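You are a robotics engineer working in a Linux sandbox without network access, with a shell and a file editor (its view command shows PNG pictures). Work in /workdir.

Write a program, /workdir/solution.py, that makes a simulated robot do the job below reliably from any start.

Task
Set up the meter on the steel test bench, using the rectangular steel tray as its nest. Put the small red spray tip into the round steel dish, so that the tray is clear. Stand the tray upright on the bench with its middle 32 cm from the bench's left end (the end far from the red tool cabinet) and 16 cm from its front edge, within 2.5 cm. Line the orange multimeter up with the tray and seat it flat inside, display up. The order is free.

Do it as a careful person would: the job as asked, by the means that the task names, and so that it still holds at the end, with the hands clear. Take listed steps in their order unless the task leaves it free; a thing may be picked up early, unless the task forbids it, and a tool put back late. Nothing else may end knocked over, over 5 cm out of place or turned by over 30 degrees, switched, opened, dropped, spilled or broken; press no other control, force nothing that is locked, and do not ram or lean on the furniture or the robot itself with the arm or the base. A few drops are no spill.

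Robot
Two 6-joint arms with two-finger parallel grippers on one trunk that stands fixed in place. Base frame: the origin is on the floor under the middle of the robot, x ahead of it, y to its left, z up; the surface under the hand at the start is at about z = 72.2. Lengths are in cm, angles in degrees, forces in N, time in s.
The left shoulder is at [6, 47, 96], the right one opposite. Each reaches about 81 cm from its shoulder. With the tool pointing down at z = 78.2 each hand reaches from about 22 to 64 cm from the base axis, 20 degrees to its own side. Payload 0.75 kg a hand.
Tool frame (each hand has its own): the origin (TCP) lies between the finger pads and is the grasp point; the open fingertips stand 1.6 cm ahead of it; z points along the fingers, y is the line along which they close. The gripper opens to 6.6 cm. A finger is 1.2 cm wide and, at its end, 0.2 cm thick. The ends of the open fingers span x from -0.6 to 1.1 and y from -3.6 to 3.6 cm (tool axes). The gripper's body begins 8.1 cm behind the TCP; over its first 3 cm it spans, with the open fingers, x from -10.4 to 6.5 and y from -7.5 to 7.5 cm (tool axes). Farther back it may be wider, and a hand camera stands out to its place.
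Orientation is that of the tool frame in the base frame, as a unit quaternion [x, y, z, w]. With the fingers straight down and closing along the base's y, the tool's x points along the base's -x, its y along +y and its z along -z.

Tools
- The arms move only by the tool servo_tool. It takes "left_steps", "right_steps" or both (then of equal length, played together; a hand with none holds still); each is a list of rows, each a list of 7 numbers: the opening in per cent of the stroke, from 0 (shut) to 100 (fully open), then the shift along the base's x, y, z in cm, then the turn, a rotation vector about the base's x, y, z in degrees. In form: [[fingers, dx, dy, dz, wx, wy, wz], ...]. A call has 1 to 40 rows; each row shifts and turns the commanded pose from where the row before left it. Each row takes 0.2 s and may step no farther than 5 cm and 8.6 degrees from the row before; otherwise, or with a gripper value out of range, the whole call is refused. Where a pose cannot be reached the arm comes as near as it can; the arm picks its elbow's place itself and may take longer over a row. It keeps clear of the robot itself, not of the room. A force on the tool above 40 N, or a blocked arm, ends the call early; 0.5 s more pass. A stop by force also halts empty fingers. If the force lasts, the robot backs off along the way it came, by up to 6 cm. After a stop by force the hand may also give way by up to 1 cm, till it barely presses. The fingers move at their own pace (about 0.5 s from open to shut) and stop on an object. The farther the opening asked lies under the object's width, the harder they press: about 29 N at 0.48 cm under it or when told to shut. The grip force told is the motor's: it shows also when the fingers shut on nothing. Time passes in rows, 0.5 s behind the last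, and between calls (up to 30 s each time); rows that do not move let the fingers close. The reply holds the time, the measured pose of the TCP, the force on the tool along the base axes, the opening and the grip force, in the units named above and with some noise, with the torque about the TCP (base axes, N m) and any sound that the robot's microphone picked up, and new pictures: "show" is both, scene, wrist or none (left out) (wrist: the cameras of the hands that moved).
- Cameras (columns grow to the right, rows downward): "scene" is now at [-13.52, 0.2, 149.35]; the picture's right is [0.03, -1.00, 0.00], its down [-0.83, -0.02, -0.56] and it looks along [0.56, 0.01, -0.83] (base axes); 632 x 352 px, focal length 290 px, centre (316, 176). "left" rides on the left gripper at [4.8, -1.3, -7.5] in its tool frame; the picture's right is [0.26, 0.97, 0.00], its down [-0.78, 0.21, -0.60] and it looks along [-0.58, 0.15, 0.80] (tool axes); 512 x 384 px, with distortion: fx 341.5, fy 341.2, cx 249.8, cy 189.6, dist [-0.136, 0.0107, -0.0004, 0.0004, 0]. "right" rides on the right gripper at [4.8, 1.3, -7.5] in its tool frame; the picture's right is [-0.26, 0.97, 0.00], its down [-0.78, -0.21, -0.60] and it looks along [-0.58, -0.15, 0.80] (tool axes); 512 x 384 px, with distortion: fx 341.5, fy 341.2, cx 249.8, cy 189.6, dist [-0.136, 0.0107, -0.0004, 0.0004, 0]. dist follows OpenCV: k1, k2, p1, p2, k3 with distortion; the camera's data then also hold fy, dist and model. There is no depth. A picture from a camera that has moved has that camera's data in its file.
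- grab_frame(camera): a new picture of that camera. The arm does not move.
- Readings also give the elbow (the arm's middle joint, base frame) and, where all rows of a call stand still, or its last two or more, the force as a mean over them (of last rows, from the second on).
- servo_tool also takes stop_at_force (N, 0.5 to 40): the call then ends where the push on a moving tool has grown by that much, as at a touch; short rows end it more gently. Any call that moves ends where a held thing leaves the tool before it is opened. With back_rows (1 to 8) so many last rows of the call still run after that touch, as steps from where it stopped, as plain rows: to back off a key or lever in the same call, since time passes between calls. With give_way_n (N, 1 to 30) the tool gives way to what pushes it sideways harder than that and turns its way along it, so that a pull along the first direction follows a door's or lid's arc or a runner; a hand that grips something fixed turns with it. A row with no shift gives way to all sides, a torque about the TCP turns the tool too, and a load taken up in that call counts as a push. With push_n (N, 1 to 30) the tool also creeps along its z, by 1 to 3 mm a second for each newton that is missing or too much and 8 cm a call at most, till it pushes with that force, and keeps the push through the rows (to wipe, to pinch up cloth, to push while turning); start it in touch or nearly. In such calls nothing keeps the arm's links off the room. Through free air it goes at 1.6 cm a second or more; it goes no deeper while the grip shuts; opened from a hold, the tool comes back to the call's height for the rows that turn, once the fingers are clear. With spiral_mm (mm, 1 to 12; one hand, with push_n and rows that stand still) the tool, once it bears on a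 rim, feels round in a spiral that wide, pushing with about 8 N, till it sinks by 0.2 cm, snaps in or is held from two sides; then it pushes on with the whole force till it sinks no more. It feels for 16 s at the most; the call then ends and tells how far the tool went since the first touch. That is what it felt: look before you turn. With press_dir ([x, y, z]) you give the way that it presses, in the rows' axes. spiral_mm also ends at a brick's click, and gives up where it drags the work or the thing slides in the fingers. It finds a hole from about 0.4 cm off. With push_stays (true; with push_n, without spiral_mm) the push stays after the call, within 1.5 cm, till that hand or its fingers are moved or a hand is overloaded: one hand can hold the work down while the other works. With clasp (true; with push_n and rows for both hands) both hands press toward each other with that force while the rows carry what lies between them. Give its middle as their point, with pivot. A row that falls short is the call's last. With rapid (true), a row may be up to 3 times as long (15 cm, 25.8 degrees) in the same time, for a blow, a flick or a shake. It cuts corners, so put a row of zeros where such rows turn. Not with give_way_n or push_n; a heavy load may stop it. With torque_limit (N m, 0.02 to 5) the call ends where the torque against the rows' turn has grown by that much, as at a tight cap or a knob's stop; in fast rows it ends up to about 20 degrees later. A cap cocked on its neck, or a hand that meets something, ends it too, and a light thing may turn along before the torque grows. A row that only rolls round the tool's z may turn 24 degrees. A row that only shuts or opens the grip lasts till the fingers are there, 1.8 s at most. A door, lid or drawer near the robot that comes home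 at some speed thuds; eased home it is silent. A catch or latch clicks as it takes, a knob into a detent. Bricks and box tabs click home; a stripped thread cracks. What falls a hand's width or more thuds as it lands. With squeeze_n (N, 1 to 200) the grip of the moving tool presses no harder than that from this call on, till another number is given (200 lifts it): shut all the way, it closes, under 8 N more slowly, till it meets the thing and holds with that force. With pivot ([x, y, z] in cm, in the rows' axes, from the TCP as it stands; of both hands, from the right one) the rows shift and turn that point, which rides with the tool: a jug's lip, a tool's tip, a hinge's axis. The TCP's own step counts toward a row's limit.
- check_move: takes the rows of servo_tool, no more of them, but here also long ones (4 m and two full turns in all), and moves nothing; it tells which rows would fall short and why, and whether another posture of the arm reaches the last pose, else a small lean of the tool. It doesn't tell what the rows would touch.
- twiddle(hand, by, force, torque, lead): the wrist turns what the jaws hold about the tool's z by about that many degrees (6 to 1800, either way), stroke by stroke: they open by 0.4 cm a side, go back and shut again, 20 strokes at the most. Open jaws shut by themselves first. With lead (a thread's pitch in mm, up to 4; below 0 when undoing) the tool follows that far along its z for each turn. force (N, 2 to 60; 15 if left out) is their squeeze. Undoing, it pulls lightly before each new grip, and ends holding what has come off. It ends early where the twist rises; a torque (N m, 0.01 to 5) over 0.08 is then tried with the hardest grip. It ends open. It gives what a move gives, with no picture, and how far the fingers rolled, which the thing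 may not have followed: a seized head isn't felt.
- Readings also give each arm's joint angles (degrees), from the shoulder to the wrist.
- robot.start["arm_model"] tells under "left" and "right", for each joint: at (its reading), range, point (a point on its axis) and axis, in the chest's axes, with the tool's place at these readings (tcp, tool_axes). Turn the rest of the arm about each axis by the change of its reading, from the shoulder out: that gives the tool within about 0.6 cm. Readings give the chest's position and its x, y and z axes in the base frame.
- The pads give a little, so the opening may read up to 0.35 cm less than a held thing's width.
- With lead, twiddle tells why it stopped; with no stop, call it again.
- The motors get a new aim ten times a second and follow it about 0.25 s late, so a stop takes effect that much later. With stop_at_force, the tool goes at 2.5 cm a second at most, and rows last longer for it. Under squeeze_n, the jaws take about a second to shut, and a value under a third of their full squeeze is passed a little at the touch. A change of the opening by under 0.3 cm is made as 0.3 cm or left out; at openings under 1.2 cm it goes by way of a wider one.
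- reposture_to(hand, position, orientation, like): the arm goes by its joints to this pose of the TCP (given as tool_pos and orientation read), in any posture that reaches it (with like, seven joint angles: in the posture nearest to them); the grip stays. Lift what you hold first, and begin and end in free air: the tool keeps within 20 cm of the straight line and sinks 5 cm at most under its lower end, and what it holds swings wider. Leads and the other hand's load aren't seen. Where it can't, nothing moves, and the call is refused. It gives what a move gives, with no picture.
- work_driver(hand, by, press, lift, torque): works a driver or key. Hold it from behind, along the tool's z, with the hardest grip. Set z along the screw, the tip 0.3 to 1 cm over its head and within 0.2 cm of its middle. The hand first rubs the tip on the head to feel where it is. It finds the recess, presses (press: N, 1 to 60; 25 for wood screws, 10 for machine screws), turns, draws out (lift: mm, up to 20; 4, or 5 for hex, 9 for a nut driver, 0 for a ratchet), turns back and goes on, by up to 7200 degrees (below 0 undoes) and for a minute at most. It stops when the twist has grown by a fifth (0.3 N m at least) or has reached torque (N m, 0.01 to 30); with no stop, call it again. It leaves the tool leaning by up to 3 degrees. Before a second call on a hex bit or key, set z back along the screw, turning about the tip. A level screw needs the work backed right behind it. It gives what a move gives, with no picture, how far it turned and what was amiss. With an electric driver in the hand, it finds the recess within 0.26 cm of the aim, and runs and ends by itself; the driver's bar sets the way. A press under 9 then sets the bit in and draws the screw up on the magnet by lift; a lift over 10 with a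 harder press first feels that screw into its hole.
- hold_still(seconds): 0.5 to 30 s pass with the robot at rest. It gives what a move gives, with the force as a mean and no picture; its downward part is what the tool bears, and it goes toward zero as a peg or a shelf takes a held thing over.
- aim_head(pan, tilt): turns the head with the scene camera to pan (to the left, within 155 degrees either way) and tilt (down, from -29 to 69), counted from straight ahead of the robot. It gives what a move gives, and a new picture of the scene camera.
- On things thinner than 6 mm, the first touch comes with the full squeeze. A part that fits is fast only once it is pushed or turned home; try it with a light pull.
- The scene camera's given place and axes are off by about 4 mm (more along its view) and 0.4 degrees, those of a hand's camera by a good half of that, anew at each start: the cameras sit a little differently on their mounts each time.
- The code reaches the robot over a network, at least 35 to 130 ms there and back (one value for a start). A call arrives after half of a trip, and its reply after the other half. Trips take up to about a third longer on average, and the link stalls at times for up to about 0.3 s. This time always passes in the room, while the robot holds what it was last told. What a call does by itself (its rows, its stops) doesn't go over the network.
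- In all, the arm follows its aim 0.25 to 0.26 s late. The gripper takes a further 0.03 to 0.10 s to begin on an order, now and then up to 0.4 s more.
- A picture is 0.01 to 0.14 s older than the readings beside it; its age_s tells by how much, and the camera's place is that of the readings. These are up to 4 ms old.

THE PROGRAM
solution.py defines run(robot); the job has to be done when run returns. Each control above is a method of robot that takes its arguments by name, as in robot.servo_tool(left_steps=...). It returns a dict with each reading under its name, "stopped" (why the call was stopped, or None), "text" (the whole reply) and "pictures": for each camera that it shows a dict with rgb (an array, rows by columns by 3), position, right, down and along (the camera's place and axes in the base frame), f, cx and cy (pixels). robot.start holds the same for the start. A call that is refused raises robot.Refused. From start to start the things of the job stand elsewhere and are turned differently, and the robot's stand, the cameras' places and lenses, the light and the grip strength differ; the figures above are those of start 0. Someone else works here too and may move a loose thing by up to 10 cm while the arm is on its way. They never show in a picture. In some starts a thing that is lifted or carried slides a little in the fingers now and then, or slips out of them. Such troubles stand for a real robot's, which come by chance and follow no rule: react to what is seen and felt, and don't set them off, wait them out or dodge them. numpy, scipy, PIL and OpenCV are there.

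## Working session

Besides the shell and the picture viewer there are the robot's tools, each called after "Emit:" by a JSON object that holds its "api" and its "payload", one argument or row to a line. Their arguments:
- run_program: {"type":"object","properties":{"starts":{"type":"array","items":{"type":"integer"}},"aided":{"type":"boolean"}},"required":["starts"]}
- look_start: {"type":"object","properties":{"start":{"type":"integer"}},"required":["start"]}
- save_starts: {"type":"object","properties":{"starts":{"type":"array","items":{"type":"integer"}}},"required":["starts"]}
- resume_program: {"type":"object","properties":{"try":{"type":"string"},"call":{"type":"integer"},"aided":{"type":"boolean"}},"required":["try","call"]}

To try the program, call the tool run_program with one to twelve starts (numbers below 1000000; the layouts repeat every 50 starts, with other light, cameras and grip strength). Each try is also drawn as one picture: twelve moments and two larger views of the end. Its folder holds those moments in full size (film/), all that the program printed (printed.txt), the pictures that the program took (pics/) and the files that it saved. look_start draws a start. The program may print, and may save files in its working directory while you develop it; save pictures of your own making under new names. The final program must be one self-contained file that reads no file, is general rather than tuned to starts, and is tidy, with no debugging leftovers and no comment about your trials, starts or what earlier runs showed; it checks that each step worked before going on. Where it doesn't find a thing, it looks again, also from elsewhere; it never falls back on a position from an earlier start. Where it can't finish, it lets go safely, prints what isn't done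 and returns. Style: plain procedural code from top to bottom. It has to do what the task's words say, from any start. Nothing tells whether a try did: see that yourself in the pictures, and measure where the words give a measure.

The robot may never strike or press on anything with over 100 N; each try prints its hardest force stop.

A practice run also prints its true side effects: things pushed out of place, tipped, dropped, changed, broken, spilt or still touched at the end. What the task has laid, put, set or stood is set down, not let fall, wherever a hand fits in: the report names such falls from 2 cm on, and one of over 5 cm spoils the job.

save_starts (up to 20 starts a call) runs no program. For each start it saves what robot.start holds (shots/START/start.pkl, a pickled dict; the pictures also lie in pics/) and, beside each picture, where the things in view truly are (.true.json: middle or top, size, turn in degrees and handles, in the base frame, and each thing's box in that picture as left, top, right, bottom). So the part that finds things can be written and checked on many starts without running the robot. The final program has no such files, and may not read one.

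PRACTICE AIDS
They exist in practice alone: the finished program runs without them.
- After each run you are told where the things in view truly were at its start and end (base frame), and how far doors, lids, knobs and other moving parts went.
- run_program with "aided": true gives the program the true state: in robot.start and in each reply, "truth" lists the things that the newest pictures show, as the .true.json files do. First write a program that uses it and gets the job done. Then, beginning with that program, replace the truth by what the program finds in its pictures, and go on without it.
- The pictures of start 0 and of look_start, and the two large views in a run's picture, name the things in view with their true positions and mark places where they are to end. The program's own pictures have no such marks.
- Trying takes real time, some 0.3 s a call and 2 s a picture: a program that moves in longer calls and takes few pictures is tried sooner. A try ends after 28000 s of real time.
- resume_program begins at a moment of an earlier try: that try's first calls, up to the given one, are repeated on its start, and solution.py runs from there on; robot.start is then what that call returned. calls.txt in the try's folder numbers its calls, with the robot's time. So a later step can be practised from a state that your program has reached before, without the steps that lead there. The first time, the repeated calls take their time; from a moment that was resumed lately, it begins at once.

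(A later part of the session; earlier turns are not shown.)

```bash
cd /workdir; cat src/d_job.py
```

```text
# ---------------------------------------------------------------- looking

PARKED = {"left": (np.array([30.0, 44, 105]), aim(0, 0)), "right": (np.array([28.0, -40, 107]), aim(0, 0))}
HEAD_VIEWS = ((0, 56), (14, 62), (-16, 62), (0, 46))
METER_WEIGHT = 4.4
MOST_STEPS, MOST_FAILURES = 20, 5


def park(job):
    """Takes the hands out of the head camera's way, and sets an arm to rights that was stopped."""
    for _ in range(2):
        away = {hand: PARKED[hand] for hand in HANDS if norm(job[hand]["p"] - PARKED[hand][0]) > 3}
        for hand in away:
            job[hand]["grip"] = 100.0
        if not away or travel(job, away):
            break
    for hand in HANDS:
        if (job[hand]["stopped"] or job[hand]["q"][4] < 0) and job[hand]["p"][2] > BENCH_Z + 15:
            unwind(job, hand, PARKED[hand])


def look_at(job, hands, xy, height):
    for hand in hands:
        job[hand]["grip"] = 100.0
    views = {hand: plan_view(job, hand, at_height(xy[:2], height), len(hands) > 1)[1] for hand in hands}
    return travel(job, views, "wrist")


def nearer_hand(job, xy):
    return min(HANDS, key=lambda hand: plan_view(job, hand, at_height(xy[:2], 0))[0])


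def on_tray(job):
    """Whether any part of the meter lies over the tray."""
    return job["tray"] is not None and beyond(underside(job["meter"]), job["tray"], TRAY).min() < -1.0


def seated(job):
    edge = underside(job["meter"])
    return beyond(edge, job["tray"], TRAY).max() < 0.5 and np.ptp(edge[:, 2]) < 1.6


def tip_in_dish(job):
    return job["tip"] is not None and norm(job["tip"] - job["dish"][:2]) < DISH[0] - 0.5


def tray_off(job):
    return norm(job["tray"][:2] - job["goal"][:2])


def still_there(job, hands, name, planned, enough=any):
    """Whether these hands' newest pictures show a thing where it was when the step was planned."""
    return enough([observe(job, hand, name) for hand in hands]) and norm(job[name][:2] - planned[:2]) < 2


def scene_shows_meter(job):
    """Whether the newest scene picture shows the meter where it is thought to lie."""
    fit = fit_meter(scene_picture(job), job["meter"], FLAT * [2, 2, 1, 8, 1, 1])
    print("   scene_shows_meter", fit["pose"] - job["meter"], fit["view"], fit["found"])  # DEV
    return fit["view"] > 0.3 and fit["found"] > 0.75 and norm(fit["pose"][:2] - job["meter"][:2]) < 1.5


def see_tip(job, hand, near):
    """Notes where a hand's newest picture shows the tip round about a point. False if it shows none."""
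    tip = find_tip(without(hand_picture(job, hand), job["meter"], METER), norm(GRID - near[:2], axis=-1) < 15)
    job["tip"] = job["tip"] if tip is None else tip
    return tip is not None


def see_meter(job, hands):
    """Notes the meter's pose, with its height and tilt, from these hands' newest pictures. False if none shows it."""
    pics = [hand_picture(job, hand) for hand in hands]
    fits = [fit_meter(pic, job["meter"], np.array([1, 1, 1, 4, 8, 8.0])) for pic in pics]
    for fit in fits: print("   see_meter", fit["pose"], fit["view"], fit["found"], np.sqrt(np.diag(fit["doubt"])))  # DEV
    fits = [fit for fit in fits if fit["view"] > 0.2 and fit["found"] > 0.65]
    if fits:
        weights = [np.linalg.inv(fit["doubt"] + np.diag(np.square([0.15, 0.15, 0.15, 0.7, 0.7, 0.7]))) for fit in fits]
        job["meter"] = np.linalg.solve(sum(weights), sum(weight @ fit["pose"] for weight, fit in zip(weights, fits)))
    return bool(fits)


def read_scene(job):
    """Notes all that the newest scene picture shows, and gives the names of these things."""
    pic = scene_picture(job)
    bench = job["bench"] = job["bench"] or find_bench(pic)
    if bench is None:
        return set()
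    goal = np.array([bench["back"] - BENCH_DEPTH + FROM_FRONT, bench["left"] - FROM_LEFT]) @ axes_of(bench["turn"])
    job["goal"] = flat_pose(goal, bench["turn"] + 90)
    meter = find_meter(pic, bench)
    if meter is None:
        return {"bench"}
    note(job, "meter", meter)
    pic = without(pic, meter, METER)
    tip = find_tip(pic, on_bench(bench, GRID, 7))
    if tip is not None:
        job["tip"], pic = tip, without(pic, flat_pose(tip), TIP)
    (dish, dish_score), (job["likely tray"], tray_score) = find_vessels(pic, bench)
    if dish_score > SURE:
        job["dish"] = dish
    if tray_score > SURE and not on_tray(job):
        note(job, "tray", job["likely tray"])
    for name, size in (("meter", METER), ("tray", TRAY), ("dish", DISH)):
        pic = pic if job[name] is None else without(pic, job[name], size, 1.2)
    job["clutter"] = clutter_heights(pic if tip is None else without(pic, flat_pose(tip), TIP, 1), bench)
    seen = {"bench": True, "meter": True, "dish": dish_score > SURE, "tip": tip is not None, "tray": tray_score > SURE}
    return {name for name in seen if seen[name]}


def survey(job):
    """Finds all things anew with the hands out of the way. Gives the names of those that could not be found."""
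    park(job)
    missing = {"bench", "meter", "dish", "tray", "tip"}
    for pan, tilt in HEAD_VIEWS:
        take(job, job["robot"].aim_head(pan=pan, tilt=tilt))
        missing -= read_scene(job)
        if missing - {"tray", "tip"}:
            continue
        if on_tray(job) or "tray" in missing:
            missing = missing - {"tray"} if inspect_tray(job) else missing | {"tray"}
        if tip_in_dish(job) or missing == {"tip"} and search_tip(job):
            missing -= {"tip"}
        park(job)
        if not missing:
            break
    return sorted(missing)


def inspect_tray(job):
    """Looks closely for the tray wherever it may stand, and at how the meter lies in it."""
    for guess in (job["tray"], job["likely tray"], job["meter"]):
        if guess is not None:
            note(job, "tray", raised(guess, 0))
            look_at(job, ["left"], guess, 3)
            if not observe(job, "left", "tray"):
                continue
            if not on_tray(job):
                return True
            if see_meter(job, ["left"]):
                job["meter"][2] += BENCH_Z + TRAY_FLOOR - underside(job["meter"])[:, 2].min()
                return True
    job["tray"] = None
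    return False


def search_tip(job):
    """Looks for the tip with the hands' cameras: where it was last, and round the dish, the tray and the meter."""
    for xy in (job["tip"], job["dish"], job["tray"], job["meter"]):
        if xy is not None:
            hand = nearer_hand(job, xy)
            look_at(job, [hand], xy, 0)
            if see_tip(job, hand, xy):
                return True
            park(job)
    return False


# ---------------------------------------------------------------- one hand: the tray and the tip

def withdraw(job, hand, width, show="none"):
    """Opens a hand and draws it back along its fingers."""
    arm = job[hand]
    set_grip(job, hand, width)
    return move(job, {hand: [(arm["p"] - 6 * arm["R"][:, 2], arm["R"])]}, step=2, show=show)


def move_tray(job, target):
    """Carries the tray to a pose by one of its walls, just clear of the bench."""
    grip = plan_tray(job, aligned(job["tray"], target))
    if grip is None:
        return False
    hand, grip = grip
    planned = job["tray"].copy()
    if not (look_at(job, [hand], planned, 2) and still_there(job, [hand], "tray", planned)
            and travel(job, {hand: wall_pose(job["tray"], *grip, 4)}, "wrist")
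            and still_there(job, [hand], "tray", planned)):
        return False
    start, end = job["tray"], aligned(job["tray"], target)
    job[hand]["grip"] = 100 * 4 / OPENING
    done = (move(job, {hand: [wall_pose(start, *grip, 3), wall_pose(start, *grip)]}, step=0.8)
            and set_grip(job, hand, 0)
            and move(job, {hand: [wall_pose(raised(pose, SLIDE), *grip) for pose in (start, end)]}, step=1.2)
            and move(job, {hand: [wall_pose(end, *grip)]}, step=0.4))
    print("   tray width", job[hand]["width"])  # DEV
    withdraw(job, hand, 3.5)
    return done


def tip_spot(job):
    inside = beyond(job["tip"], job["tray"], TRAY) < 0
    return at_height(job["tip"], TRAY_FLOOR if inside else 0)


def pick_tip(job):
    """Pinches the tip by its disc and lifts it. Gives the hand that holds it and its pinch, or None."""
    plan = plan_tip(job, tip_spot(job))
    if plan is None:
        return None
    hand, width, (planned, toward, lean) = plan
    if not look_at(job, [hand], planned, 1):
        return None
    observe(job, hand, "tray")
    job[hand]["grip"] = 100 * width / OPENING
    for back in (6, 3):
        if not see_tip(job, hand, planned) or norm(job["tip"] - planned[:2]) > 2:
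            return None
        pose = pinch_pose(tip_spot(job), toward, lean, back)
        if not (travel(job, {hand: pose}, "wrist") if back > 4 else move(job, {hand: [pose]}, step=1.5, show="wrist")):
            return None
    if not see_tip(job, hand, planned) or norm(job["tip"] - planned[:2]) > 2:
        return None
    spot = fit_tip(hand_picture(job, hand), tip_spot(job))
    if (move(job, {hand: [pinch_pose(spot, toward, lean, back) for back in (2, 0)]}, step=0.8)
            and set_grip(job, hand, 0) and holds_tip(job, hand)
            and move(job, {hand: [pinch_pose(spot + 4.2 * UP, toward, lean)]}, step=1.2) and holds_tip(job, hand)):
        return hand, (spot, toward, lean)
    withdraw(job, hand, 4)
    return None


def holds_tip(job, hand):
    print("   tip width", job[hand]["width"])  # DEV
    return 0.6 < job[hand]["width"] < 3.4


def see_dish(job):
    """Notes where the newest scene picture shows the dish, unless the arm hides it."""
    pic = without(without(scene_picture(job), job["meter"], METER), job["tray"], TRAY)
    dish, score = find_dish(pic, job["bench"])
    print("   see_dish", dish[:2], score)  # DEV
    if score > SURE and norm(dish[:2] - job["dish"][:2]) < 12:
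        job["dish"] = dish


def move_tip(job):
    """Takes the tip to the dish, just above the rims, and sets it down there; failing that, puts it back."""
    held = pick_tip(job)
    if held is None:
        return False
    hand, pinch = held
    for short, height in ((11, 4.5), (10.5, 5.2), (0, 5.2), (0, 5.2)):
        spot, toward, lean = plan_drop(job, hand, pinch[2])[1]
        height = height if beyond(np.linspace(pinch[0], spot, 20), job["meter"], METER).min() > 4 else 7
        above = at_height(spot[:2] - short * unit(spot[:2] - pinch[0][:2]), height)
        done = move(job, {hand: [pinch_pose(above, toward, lean)]}, step=2, show="scene") and holds_tip(job, hand)
        if done:
            see_dish(job)
        if not done or norm(above[:2] - job["dish"][:2]) < 3.2:
            break
    if done:
        move(job, {hand: [pinch_pose(spot, toward, lean)]}, step=0.7)
    elif holds_tip(job, hand):
        move(job, {hand: [pinch_pose(at_height(pinch[0][:2], height), *pinch[1:]), pinch_pose(*pinch)]}, step=1.2)
    job["tip"] = None
    withdraw(job, hand, 4, "wrist")
    return see_tip(job, hand, job[hand]["p"]) and tip_in_dish(job)


def push_meter(job, plan):
    """Slides and turns the meter on the bench with the shut fingers of one hand."""
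    hand, tool, planned = plan["hand"], plan["tool"], job["meter"].copy()

    def way():
        return [(point - plan["edge"], tool) for point in push_path(job["meter"], plan["push"][None])[1][:, 0]]

    print("   push", plan["hand"], plan["push"], plan["cost"], plan["end"])  # DEV
    if not (look_at(job, [hand], planned, 3) and still_there(job, [hand], "meter", planned)):
        return False
    if not (travel(job, {hand: (way()[0][0] + 6 * UP, tool)}, "both")
            and (still_there(job, [hand], "meter", planned) or scene_shows_meter(job))):
        return False
    done = (set_grip(job, hand, 0) and move(job, {hand: way()[:1]}, step=1.2)
            and move(job, {hand: way()[1:]}, step=0.8, learn=0))
    if not done:
        job["failed"].append((hand, plan["from"]))
    back = job[hand]["p"] + 1.2 * heading((plan["end"] if done else planned)[3] + plan["push"][0])
    move(job, {hand: [(back, tool), (back + 6 * UP, tool)]}, step=1.5)
    return done


# ---------------------------------------------------------------- both hands: the meter

def between_fingertips(job):
    """The pose of the line from the left lower fingertip to the right one, and its length."""
    left, right = (job[hand]["p"] + job[hand]["R"] @ FINGERTIP[hand] for hand in HANDS)
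    return np.r_[(left + right) / 2, bearing(right - left), 0, 0], norm(right - left)


def levelled(pose):
    """The pose that the meter takes if it swings level about its clasped middle."""
    return np.r_[place(CLASP_HEIGHT * UP[None], pose)[0] - CLASP_HEIGHT * UP, pose[3], 0, 0]


def mark_hold(job, hold):
    """Notes how the meter lies between the fingertips. False if that is no safe hold."""
    line, hold["width"] = between_fingertips(job)
    hold["offset"] = line - levelled(job["meter"])
    print("   hold", hold["offset"], "width %.2f" % hold["width"], job["meter"], dev_truth(job))  # DEV
    return norm(hold["offset"][:3] - UP * CLASP_HEIGHT) < 1.8 and abs(hold["width"] - 2 * METER[0]) < 1.4


def squeeze(job):
    """Has both hands press toward each other from where they now are."""
    inward = heading(between_fingertips(job)[0][3])
    for hand in HANDS:
        job[hand].update(slack=np.zeros(6), bias=np.zeros(6), push=SIDE[hand] * inward * job["squeeze"])
    return play(job, {hand: [lead(job[hand], job[hand]["q"])] for hand in HANDS}, "none", 1)


def clasp(job, hold):
    """Brings both lower fingertips against the meter, looking again on the way. False if it is not between them.
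    Hands that point away from the robot touch with their fingertips' near corners, so they are set farther out."""
    planned, toe = job["meter"].copy(), (hold["left"] - hold["right"] + 180) / 2
    shift = job["balance"] + [np.interp(toe, [-2, 5], [0, 0.35]), 0, 0, 0, 0, 0]

    def poses(gaps, lift):
        return {hand: clasp_pose(job["meter"] + shift, hand, hold[hand], gap, lift) for hand, gap in zip(HANDS, gaps)}

    def go(gaps, lift, **options):
        return move(job, {hand: [pose] for hand, pose in poses(gaps, lift).items()}, **options)

    for hand in HANDS:
        job[hand]["touch"] = FINGERTIP[hand]
    return (look_at(job, HANDS, planned, 3) and still_there(job, HANDS, "meter", planned, any if on_tray(job) else all)
            and travel(job, poses((3, 3), 6), "wrist") and still_there(job, HANDS, "meter", planned)
            and go((1.5, 1.5), 1.5, step=2, show="wrist") and still_there(job, HANDS, "meter", planned)
            and go((0.7, 0.9), 0.2, step=1) and go((0.15, 0.6), 0, step=0.4)
            and move(job, {"right": [poses((0, -0.3), 0)["right"]]}, step=0.4, learn=0)
            and squeeze(job) and squeeze(job) and mark_hold(job, hold))


def carry(job, hold, end, look=False):
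    """Takes the clasped meter to a pose in short moves, keeping up the squeeze till it is about to land.
    In a lift a stretched arm goes first, so that the other does not bear down on it. False if it does not get there;
    the next squeeze is then gentler if an arm was overloaded, and firm if the meter slipped out."""
    if hold["lost"]:
        return False
    start = levelled(job["meter"])
    count = int(max(norm(end[:3] - start[:3]) / 4.6, abs(end[3] - start[3]) / 12)) + 1
    for k, pose in enumerate(np.linspace(start, end, count + 1)[1:]):
        line, ways = pose + hold["offset"], {}
        for hand in HANDS:
            arm, inward, tool = job[hand], SIDE[hand] * heading(line[3]), aim(hold[hand], CLASP_LEAN, -90 * SIDE[hand])
            arm["push"] = inward * job["squeeze"] + UP * METER_WEIGHT / 2
            if pose[2] < BENCH_Z + 1:
                arm.update(push=inward * 0.6 * job["squeeze"], slack=np.zeros(6))
            ways[hand] = [(line[:3] - inward * hold["width"] / 2 - tool @ FINGERTIP[hand], tool)]
            if k == 0 and end[2] > start[2] + 1.5:
                stretch = norm(arm["p"] - HAND * tool[:, 2] - arm["points"][1])
                ways[hand].insert(0, (arm["p"] + UP * np.interp(stretch, [42, 47], [0, 1]), arm["R"]))
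        moved = move(job, ways, step=0.7, learn=0.4, show="wrist" if look and k == count - 1 else "none")
        line, width = between_fingertips(job)
        job["meter"] = pose + wrap(line - hold["offset"] - pose)
        print("   carry", job["meter"] - pose, "width %.2f" % width, dev_truth(job))  # DEV
        hold.update(lost=job["left"]["stopped"] or abs(width - hold["width"]) > 0.7, width=width)
        if hold["lost"]:
            job["squeeze"] = max(job["squeeze"] - 1.5, GENTLE) if job["left"]["stopped"] else FIRM
        if hold["lost"] or not moved:
            return False
    return not look or see_meter(job, HANDS) and mark_hold(job, hold)


def unclasp(job):
    """Eases the squeeze and takes both hands out and up."""
    outward = -heading(between_fingertips(job)[0][3])
    for hand in HANDS:
        job[hand]["push"], job[hand]["bias"] = np.zeros(3), np.zeros(6)
    for out, up, step in ((0.7, 0.3, 0.5), (2.5, 6, 1.8)):
        move(job, {hand: [(job[hand]["p"] + SIDE[hand] * out * outward + up * UP, job[hand]["R"])] for hand in HANDS},
             step=step, learn=0)


def swing(pose):
    """That part of the meter's tilt which is about the line between the fingertips."""
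    axis = axes_of(pose[3])[0]
    return axis * (pose[4:] @ axis)


def downhill(tilt):
    return unit(tilt[::-1] * [1, -1])


def lift_meter(job, hold):
    """Lifts the clasped meter above the tray's rim. False if it fails to, or if one end hangs low enough to
    catch the rim. If that end sank in the lift, the next clasp is made nearer to it."""
    was_level = norm(swing(job["meter"])) < 4
    if not carry(job, hold, raised(job["meter"], OVER_RIM), look=True):
        return False
    if norm(swing(job["meter"])) < 4:
        return True
    job["balance"][:2] += 0.3 * was_level * downhill(swing(job["meter"]))
    return False


def line_up(job, hold):
    """Brings the held meter over the tray, by what the hands' cameras show of both. False if the tray is not there."""
    for _ in range(4):
        if not (carry(job, hold, raised(aligned(job["meter"], job["tray"]), OVER_RIM), look=True)
                and any([observe(job, hand, "tray", 0.06) for hand in HANDS])
                and see_meter(job, HANDS) and mark_hold(job, hold)):
            return False
        miss = levelled(job["meter"]) - aligned(job["meter"], job["tray"])
        across, along = axes_of(job["tray"][3]) @ miss[:2]
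        print("   line_up %.2f %.2f" % (across, along), miss)  # DEV
        if abs(across) < 0.55 and abs(along) < 0.3 and abs(miss[3]) < 3:
            break
    return True


def lower_in(job, hold):
    """Lowers the held meter into the tray. If an end or a side catches on the rim, draws it off that wall."""
    target, axes, hanging = aligned(job["meter"], job["tray"]), axes_of(job["meter"][3]), swing(job["meter"])
    for tries_left in (2, 1, 0):
        if not carry(job, hold, raised(target, HALFWAY), look=True) or not tries_left:
            break
        tilts = axes @ (job["meter"][4:] - hanging)
        edges = job["meter"][2] - BENCH_Z + METER[[1, 0]] * np.radians(np.abs(tilts))
        caught = (np.abs(tilts) > 4.5) & (edges > TRAY[2] - np.array([0.8, 0.2]))
        print("   lower_in tilt", tilts, edges, caught)  # DEV
        if not caught.any():
            break
        target[:2] += 0.5 * downhill((tilts * caught) @ axes)
    return all([carry(job, hold, raised(target, height)) for height in (LOW, TRAY_FLOOR + 0.2)])


def set_down(job, hold, pose):
    """Carries the held meter on to a free place on the bench and lowers it there."""
    away = [raised(job["meter"], OVER_RIM), raised(pose, OVER_RIM)] if on_tray(job) else []
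    return all(carry(job, hold, step) for step in away + [raised(pose, height) for height in (HALFWAY, LOW, 0.2)])


def seat(job, hold):
    """Takes the clasped meter into the tray, from the bench or from the rim. If the tray is gone, it is put back."""
    home, perched = job["meter"].copy(), on_tray(job)
    if (lift_meter(job, hold) or perched) and (line_up(job, hold) or perched):
        return lower_in(job, hold)
    set_down(job, hold, home)
    return False


def unseat(job, hold):
    """Takes the clasped meter out of the tray. If it would not clear the rim, it is put back."""
    if lift_meter(job, hold):
        return set_down(job, hold, aligned(job["meter"], staging_place(job)))
    lower_in(job, hold)
    return False


def carry_meter(job, action):
    """Clasps the meter between both hands, seats or unseats it, and lets go."""
    end = job["tray"] if action is seat else staging_place(job)
    effort, towards = plan_carry(job, job["meter"][None], end, room(job, meter=None, tip=None))
    hold = {"lost": False, **{hand: towards[hand][0] for hand in HANDS}}
    print("   carry_meter", effort, hold)  # DEV
    if effort[0] > 2:
        return False
    done = clasp(job, hold) and action(job, hold)
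    unclasp(job)
    job["doubt"][SLOTS["tray"], SLOTS["tray"]] += np.diag([0.5, 0.5, 3])  # it may have been nudged
    return done


# ---------------------------------------------------------------- the job

def undone(job):
    checks = {"the tip is not in the dish": tip_in_dish(job), "the tray is not in its place": tray_off(job) < 1.8,
              "the meter is not seated in the tray": seated(job)}
    return [text for text, good in checks.items() if not good]


def next_step(job):
    """Does what is next to do, by how things now stand."""
    if not tip_in_dish(job) and beyond(job["tip"], job["tray"], TRAY) > 0:
        return move_tip(job)
    if on_tray(job):
        return carry_meter(job, unseat if seated(job) or not tip_in_dish(job) else seat)
    target = staging_place(job)
    now, best = seat_effort(job, np.array([job["meter"], target]))
    print("   effort %.2f %.2f" % (now, best), target)  # DEV
    push = plan_push(job, target) if now > best + 0.2 else None
    if push is not None:
        return push_meter(job, push)
    if tray_off(job) > 0.9 or abs(wrap(job["tray"][3] - job["goal"][3], 180)) > 8:
        return move_tray(job, job["goal"])
    if not tip_in_dish(job):
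        return move_tip(job)
    return carry_meter(job, seat)


def dev_truth(job):  # DEV
    return " ".join("%s(%.1f %.1f %.1f %d %d)" % (t["name"].split()[-1][-5:], *t["centre"], t["yaw"], t["tilt"]) for t in job["reply"].get("truth", []) if t["name"] in ("orange multimeter", "steel drip tray", "red spray tip"))  # DEV
  # DEV
  # DEV
def run(robot):
    """Surveys the bench and takes the next step, till the survey shows the job done or no more can be done."""
    import contextlib  # DEV
    with open("dev.txt", "w") as f, contextlib.redirect_stdout(f):  # DEV
        try: work(robot)  # DEV
        finally: pickle.dump(LOG, open("log.pkl", "wb"))  # DEV
    print("".join(l.replace("== done ", "")[0] for l in open("dev.txt") if l.startswith(("== done", "Stop"))), open("dev.txt").readlines()[-1])  # DEV
def work(robot):  # DEV
    job, failures = new_job(robot), 0
    for step in range(MOST_STEPS + 1):
        missing = survey(job)
        print("== t", job["reply"]["time"], missing, *["%s %s" % (k, None if job[k] is None else job[k].round(1).tolist()) for k in ("goal", "meter", "tray", "dish", "tip")], dev_truth(job))  # DEV
        left = ["the %s was not found" % name for name in missing] or undone(job)
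        if missing or not left or step == MOST_STEPS or failures == MOST_FAILURES:
            break
        failures = 0 if next_step(job) else failures + 1
        print("== done", not failures)  # DEV
    park(job)
    print("Not done: " + "; ".join(left) if left else "Done.")
```

```bash
cd /workdir; cat src/c_plan.py; cat /tmp/dbg.py
```

```text
# ---------------------------------------------------------------- planning

UPPER_ARM, FOREARM, HAND = 30.6, 30.0, 20.0
LEVELS = np.array([-0.6, 3.6, 4.3, 5.7, 9.0, 11.8, 30.0])
CLASP_HEIGHT, CLASP_LEAN = 3.1, 52
PUSH_HEIGHT = 2.6
GYRATION = 7.6     # how far out from its middle the meter rubs on the bench
EDGE_MARGIN = 6.0  # how near to the bench's edge the meter's middle may come
SIDE = {"left": 1, "right": -1}
FINGERTIP = {hand: np.array([0.2, SIDE[hand] * OPENING / 2, 1.6]) for hand in HANDS}  # the lower one in a clasp
SHUT_TIP = np.array([0.2, 0, 1.6])
SHUT_EDGES = np.array([[x, side * y, z] for side in (-1, 1)
                       for x, y, z in ((-0.6, 0.2, 1.6), (1.1, 0.2, 1.6), (-1.05, 1.0, -0.5), (1.7, 1.0, -0.5))])
SLIDE, LOW, HALFWAY, OVER_RIM = 0.6, 1.2, 2.1, 4.3  # heights at which things are carried


def ramp(value, easy, limit):
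    """A cost: 0 while a value is easy, 1 at its limit, and more beyond."""
    return np.maximum((value - easy) / (limit - easy), 0) ** 2


def room(job, hollow=True, **instead):
    """How far each place on the grid lies from whatever is at least as tall as each of the levels.
    The insides of the tray and the dish count as free only if they are taken as hollow."""
    meter, tray, dish, tip = ({**job, **instead}[name] for name in ("meter", "tray", "dish", "tip"))
    heights = job["clutter"].copy()
    if tip is not None:
        heights[norm(GRID - tip, axis=-1) < 1.2] = LEVELS[1]
    if tray is not None:
        outside = beyond(GRID, tray, TRAY)
        heights[(outside < 0.2) & ~(hollow & (outside < -0.4))] = LEVELS[1]
    if dish is not None:
        outside = norm(GRID - dish[:2], axis=-1) - DISH[0]
        heights[(outside < 0.2) & ~(hollow & (outside < -0.8))] = LEVELS[2]
    if meter is not None:
        heights[beyond(GRID, meter, METER) < 0] = LEVELS[3]
    heights[GRID[..., 0] < PLATFORM[0] + 1.2] = LEVELS[5]
    return np.dstack([cv2.distanceTransform(np.uint8(heights < level - 0.01), cv2.DIST_L2, 5) / 2 for level in LEVELS])


def clearance(space, points):
    cells = np.clip(np.round((points[..., :2] - GRID[0, 0]) * 2).astype(int), 0, np.array(GRID.shape[:2]) - 1)
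    above = np.float32(np.maximum(points[..., 2:] - BENCH_Z - LEVELS, 0))
    return np.sqrt((space[cells[..., 0], cells[..., 1]] ** 2 + above ** 2).min(-1))


def hand_cost(job, hand, p, tool, space, width=OPENING, reach=(51, 58)):
    """How near poses bring an arm to its reach, to its joints' limits, to a straight wrist, or to other things."""
    y, z = tool[..., 1], tool[..., 2]
    out = p - HAND * z - job[hand]["points"][1] - job[hand]["error"][12:]
    far, level, ahead = norm(out, axis=-1), norm(out[..., :2], axis=-1), unit(out * [1, 1, 0])
    dip = np.arccos(np.clip((far ** 2 + FOREARM ** 2 - UPPER_ARM ** 2) / (2 * far * FOREARM), -1, 1))
    dip = (dip - np.arctan2(out[..., 2], level))[..., None]
    forearm = ahead * np.cos(dip) - UP * np.sin(dip)
    elbow_height = (out - FOREARM * forearm)[..., 2]
    hinge = unit(np.cross(forearm, z))
    twist, bend, roll = (np.degrees(np.arccos(np.clip((a * b).sum(-1), -1, 1)))
                         for a, b in ((hinge, np.cross(UP, ahead)), (forearm, z), (hinge, y)))
    balls = hand_balls(width)
    gaps = clearance(space, p[..., None, :] + balls[:, :3] @ np.swapaxes(tool, -1, -2)) - balls[:, 3]
    return (ramp(far, *reach) + ramp(level, 25, 14) + ramp(elbow_height, 9.5, 7) + ramp(bend, 32, 13)
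            + ramp(bend, 100, 122) + ramp(twist, 110, 160) + ramp(roll, 120, 165)
            + ramp(gaps, 0.5 + 0.6 * balls[:, 3], 0.15 * balls[:, 3]).max(-1))


def meter_room(poses, space):
    """How far the meter lies from other things at these poses."""
    return clearance(space + 9 * (LEVELS < 0), underside(poses, 2.0)).min(-1)


def plan_view(job, hand, target, shared=False):
    """The cost of a pose from which a hand's camera has a point in the middle of its picture, and that pose.
    If both hands share the view, each keeps to its own side of the point."""
    toward = bearing(target - job[hand]["points"][1])
    options = np.array([(turn, lean) for turn in (0, -20, 20, -40, 40) for lean in (0, 10, 20, 30)])
    tools = np.array([aim(toward + turn, lean) for turn, lean in options])
    places = target - tools @ [-10.5, 2.5 * SIDE[hand], 17.5]
    balls = hand_balls(OPENING)
    aside = SIDE[hand] * (places[:, None, 1] + tools[:, 1] @ balls[:, :3].T - target[1]) - balls[:, 3]
    costs = hand_cost(job, hand, places, tools, room(job)) + np.abs(options) @ [0.002, 0.005]
    costs += shared * ramp(aside.min(1), 4, 2)
    return costs.min(), (places[costs.argmin()], tools[costs.argmin()])


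def raised(pose, height):
    return pose * [1, 1, 0, 1, 0, 0] + np.r_[0, 0, BENCH_Z + height, 0, 0, 0]


def aligned(pose, other):
    """The other pose, with that of its two headings which lies nearer to this one's."""
    return raised(other + np.round((pose - other) / 180) * [0, 0, 0, 180, 0, 0], 0)


def clasp_pose(pose, hand, toward, gap=0.0, lift=0.0):
    """The pose of a hand that heads this way with its lower fingertip at the middle of the meter's long side."""
    outward = heading(pose[..., 3]) * SIDE[hand] * np.sign(heading(pose[..., 3])[..., 1:2])
    point = outward * (METER[0] + gap + 0.56 * np.abs(np.cross(outward, heading(toward))[..., 2:])) + UP * CLASP_HEIGHT
    point = point + np.cross(np.radians(pose[..., [4, 5, 3]]) * [1, 1, 0], point)
    tool = aim(toward, CLASP_LEAN, -90 * SIDE[hand])
    return pose[..., :3] + point + UP * lift - tool @ FINGERTIP[hand], tool


def plan_carry(job, starts, end, space):
    """For poses of the meter: the effort of lifting it between both hands and carrying it to an end pose, and the
    heading that each hand best keeps on the way. A stretched arm cannot squeeze within its force limit."""
    ends = aligned(starts, end)
    path = np.vstack([np.linspace(raised(starts, OVER_RIM), raised(ends, OVER_RIM), 3), [raised(ends, 1.4)]])
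    effort, towards = 0, {}
    for hand in HANDS:
        options = wrap(end[3] - 90, 180) - 90 * SIDE[hand] + np.arange(-15, 16, 5)
        costs = [hand_cost(job, hand, *clasp_pose(starts, hand, toward, 0.5, 0.6), space, reach=(43.5, 47.5))
                 + hand_cost(job, hand, *clasp_pose(path, hand, toward), space, reach=(44, 56)).max(0)
                 + ramp(np.abs(wrap(toward - starts[:, 3], 180)), 6, 30) + ramp(abs(wrap(toward - end[3], 180)), 0, 30)
                 for toward in options]
        effort, towards[hand] = effort + np.min(costs, axis=0) / 2, options[np.argmin(costs, axis=0)]
    return effort, towards


def seat_effort(job, starts):
    """How hard it is to seat the meter from these poses, and how much it is there in the tray's way."""
    space = room(job, meter=None, tip=None, tray=job["goal"])
    crowding = ramp(np.minimum(meter_room(starts, space), beyond(starts, job["goal"], TRAY)), 3.2, 0.8)
    return plan_carry(job, starts, job["goal"], space)[0] + crowding


def staging_place(job):
    """Where the meter is best taken from: beside the tray's place, within easy reach of both hands."""
    goal = job["goal"]
    poses = np.array([goal - [back, aside, 0, 0, 0, 0]
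                      for back in np.arange(-2, 16, 0.5) for aside in np.arange(8, 21, 0.5)])
    poses = poses[on_bench(job["bench"], poses, EDGE_MARGIN + 0.7)]
    return poses[(seat_effort(job, poses) + 0.01 * norm(poses - goal, axis=1)).argmin()]


def push_path(meter, pushes):
    """How the meter slides and turns ahead of a push, and where the pushed point goes, from just short of it.
    Each push is the heading of a side, how far from its middle and how long."""
    side, along, length = pushes.T
    travel = np.linspace(0, length, 5)
    turn = travel * along / GYRATION ** 2
    path = np.tile(raised(meter, 0), turn.shape + (1,))
    path[..., :3] -= (travel * np.sinc(turn / 2 / np.pi))[..., None] * heading(meter[3] + side + np.degrees(turn) / 2)
    path[..., 3] += np.degrees(turn)
    outward, half = heading(path[..., 3] + side), np.where(side % 180, METER[1], METER[0])
    points = path[..., :3] + outward * half[:, None] + np.cross(UP, outward) * along[:, None] + PUSH_HEIGHT * UP
    return path, np.vstack([points[:1] + 1.2 * outward[:1], points])


def pushing_edge(tool, forward):
    """From the tool point to the edge of the shut fingers that is foremost in a direction, level with their tip."""
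    edges = SHUT_EDGES @ np.swapaxes(tool, -1, -2)
    weights = np.exp(20 * edges @ forward[..., None])
    return (edges * weights).sum(-2) / weights.sum(-2) * [1, 1, 0] + tool @ SHUT_TIP * UP


def push_options(job, meter, space):
    """The pushes that can be made on a meter at this pose: each with its cost, its end, and how a hand makes it."""
    pushes = np.array([(side, along * (2.7 if side % 180 else 5.1), length) for side in range(0, 360, 90)
                       for along in np.linspace(-1, 1, 7) for length in (1.5, 3, 4.5, 6, 8, 10)])
    path, points = push_path(meter, pushes)
    stances = [(hand, turn, lean) for hand in HANDS for turn in (0, -40, 40, -80, 80) for lean in (0, 20, -20)]
    tools = np.array([[aim(meter[3] + side + 180 + turn, lean) for side in range(0, 360, 90)]
                      for _, turn, lean in stances])
    tools = tools[:, pushes[:, 0].astype(int) // 90]
    edges = pushing_edge(tools, -heading(path[3, :, 3] + pushes[:, 0] + 4 * np.sign(pushes[:, 1])))
    costs = np.array([hand_cost(job, hand, points[[0, 1, 3, 5]] - edge, tool, space, 0).max(0)
                      + abs(turn) / 400 + (lean < 0) / 10
                      for (hand, turn, lean), tool, edge in zip(stances, tools, edges)])
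    for hand, point in job["failed"]:
        costs[[stance[0] == hand for stance in stances]] += 0.5 * (norm(points[0] - point, axis=1) < 2.5)
    gaps = meter_room(path, space)
    crowding = ramp(gaps[1:] + np.maximum(1.2 - gaps[0], 0), 2.2, 0.8).max(0)
    risks = np.maximum(costs.min(0), crowding) + ~on_bench(job["bench"], path[-1], EDGE_MARGIN)
    return [{"cost": 0.4 + 0.5 * risks[k], "end": path[-1, k], "push": pushes[k], "from": points[0, k],
             "hand": stances[best][0], "tool": tools[best, k], "edge": edges[best, k]}
            for k, best in enumerate(costs.argmin(0)) if risks[k] < 1]


def plan_push(job, target):
    """The first of up to five pushes that bring the meter most cheaply to a target, or None if none does any good."""
    def outlook(poses):
        far = norm(poses[:, :2] - target[:2], axis=1) / 8 + np.abs(wrap(poses[:, 3] - target[3], 180)) / 45
        efforts = seat_effort(job, np.vstack([target, poses]))
        return 1.6 * far + np.tanh(1.5 * (efforts[1:] - efforts[0]))

    space = room(job, hollow=False, meter=None)
    best = outlook(job["meter"][None])[0], 0, None, job["meter"]
    plans = [best]
    for _ in range(5):
        longer = [(spent + option["cost"], first or option, option["end"])
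                  for _, spent, first, pose in plans if spent + 0.4 < best[0]
                  for option in push_options(job, pose, space)]
        if not longer:
            break
        ahead, cells = outlook(np.array([pose for _, _, pose in longer])), {}
        for plan in sorted([(plan[0] + rest, *plan) for plan, rest in zip(longer, ahead)], key=lambda plan: plan[0]):
            cells.setdefault(tuple(np.round((aligned(target, plan[3]) - target) / [5, 5, 1, 25, 1, 1])), plan)
        plans = list(cells.values())[:7]
        best = min(best, plans[0], key=lambda plan: plan[0])
    return best[2]


def wall_pose(pose, wall, along, turn, lean, back=0.0):
    """A hand's pose with its fingers astride one of the tray's walls, or drawn back from there."""
    point = heading(wall) * TRAY + heading(wall + 90) * along + UP * 1.3
    tool = aim(pose[3] + wall + turn, lean)
    return place(point[None], pose)[0] - tool @ [0.2, 0, 1.6 + back], tool


def plan_tray(job, end):
    """The hand and the grip on a wall by which the tray is best taken to this pose, or None."""
    grips = [(wall, along, turn, lean) for wall in range(0, 360, 90) for along in (0, -3, 3) for turn in (-90, 90)
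             for lean in (0, 15, 30)]
    poses = [[wall_pose(pose, *grip) for grip in grips] for pose in np.linspace(job["tray"], end, 3)]
    places, tools = (np.array([[pose[k] for pose in row] for row in poses]) for k in (0, 1))
    awkward = np.array([0.002 * (wall % 180) + 0.04 * abs(along) + 0.005 * lean for wall, along, _, lean in grips])
    start, way = room(job, tray=None), room(job, tray=None, tip=None)
    costs = np.array([np.maximum(hand_cost(job, hand, places[0], tools[0], start, 4),
                                 hand_cost(job, hand, places, tools, way, 4).max(0)) + awkward for hand in HANDS])
    hand, k = np.unravel_index(costs.argmin(), costs.shape)
    print("   plan_tray", HANDS[hand], grips[k], costs.min())  # DEV
    return (HANDS[hand], grips[k]) if costs.min() < 2 else None


def pinch_pose(spot, toward, lean, back=0.0):
    """A hand's pose with its fingertips at the disc of a tip that lies on this spot, or drawn back from there."""
    tool = aim(toward, lean)
    return spot + 0.4 * UP - tool @ (SHUT_TIP + [0.8 * np.sin(np.radians(lean)), 0, back]), tool


def plan_pinch(job, hand, spots, width, best_lean, space):
    """The cost, the spot, the heading and the lean of the best pinch at one of these spots."""
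    toward = bearing(spots[0] - job[hand]["points"][1])
    options = [(spot, toward + turn, lean)
               for spot in spots for turn in range(-105, 106, 15) for lean in range(0, 46, 9)]
    costs = hand_cost(job, hand, *map(np.array, zip(*[pinch_pose(*option) for option in options])), space, width)
    costs += [0.05 * norm(spot - spots[0]) + 0.002 * abs(turned - toward) + 0.003 * lean
              + ramp(abs(lean - best_lean), 0, 45) for spot, turned, lean in options]
    return costs.min(), options[costs.argmin()]


def plan_drop(job, hand, best_lean):
    spots = at_height(job["dish"][:2], DISH_FLOOR + 0.4) + np.vstack([np.zeros(3), 2 * heading(np.arange(0, 360, 45))])
    return plan_pinch(job, hand, spots, 4.0, best_lean, room(job, tip=None))


def plan_tip(job, spot):
    """The hand, the opening and the pinch by which the tip is best picked up for the dish, or None."""
    plans, space = [], room(job, tip=None)
    for hand in HANDS:
        reach, drop = plan_drop(job, hand, 15)
        for width in (5.4, 4.0):
            cost, pinch = plan_pinch(job, hand, [spot], width, drop[2], space)
            plans.append((reach + cost + 0.2 * (5.4 - width), hand, width, pinch))
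    best = min(plans, key=lambda plan: plan[0])
    print("   plan_tip", best, plan_drop(job, best[1], best[3][2]))  # DEV
    return best[1:] if best[0] < 5 else None
import pickle, numpy as np, sys, time
sys.path.insert(0,'/workdir/dev')
import build
exec(build.source(False))
np.set_printoptions(precision=1,suppress=True,linewidth=200)
f,k=[('runs/053_start289/log.pkl',65),('runs/052_start201/log.pkl',41)][int(sys.argv[1])]
G=pickle.load(open(f,'rb'))
k=[i for i in range(k-6,k+6) if 'scene' in G[i]['reply']['pictures']][-1] if sys.argv[1]=='1' else k
job=dict(G[k]['job'],reply=G[k]['reply']); read_scene(job); print(job['tray'],job['tip'],job['meter'])
job['tray']=job['goal'].copy(); job['tip']=job['dish'][:2].copy()
rng=np.random.default_rng(int(sys.argv[1]))
for n in range(10):
    while True:
        m=flat_pose(job['goal'][:2]-[rng.uniform(-1,9),rng.uniform(11,14)],90+rng.normal()*8)
        g=beyond(underside(m),job['tray'],TRAY).min()
        if 0<g<1.5: break
    job['meter']=m; s='%s gap %.1f:'%((m-job['goal'])[[0,1,3]],g)
    for step in range(6):
        target=staging_place(job); now,best=seat_effort(job,np.array([job['meter'],target]))
        p=plan_push(job,target) if now>best+0.2 else None
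        if p is None: break
        job['meter']=p['end']; s+=' %s%s'%(p['hand'][0],p['push'])
    print(s,'-> %.2f (best %.2f) carry %.2f'%(now,best,plan_carry(job,job['meter'][None],job['tray'],room(job,meter=None,tip=None))[0][0]))
```

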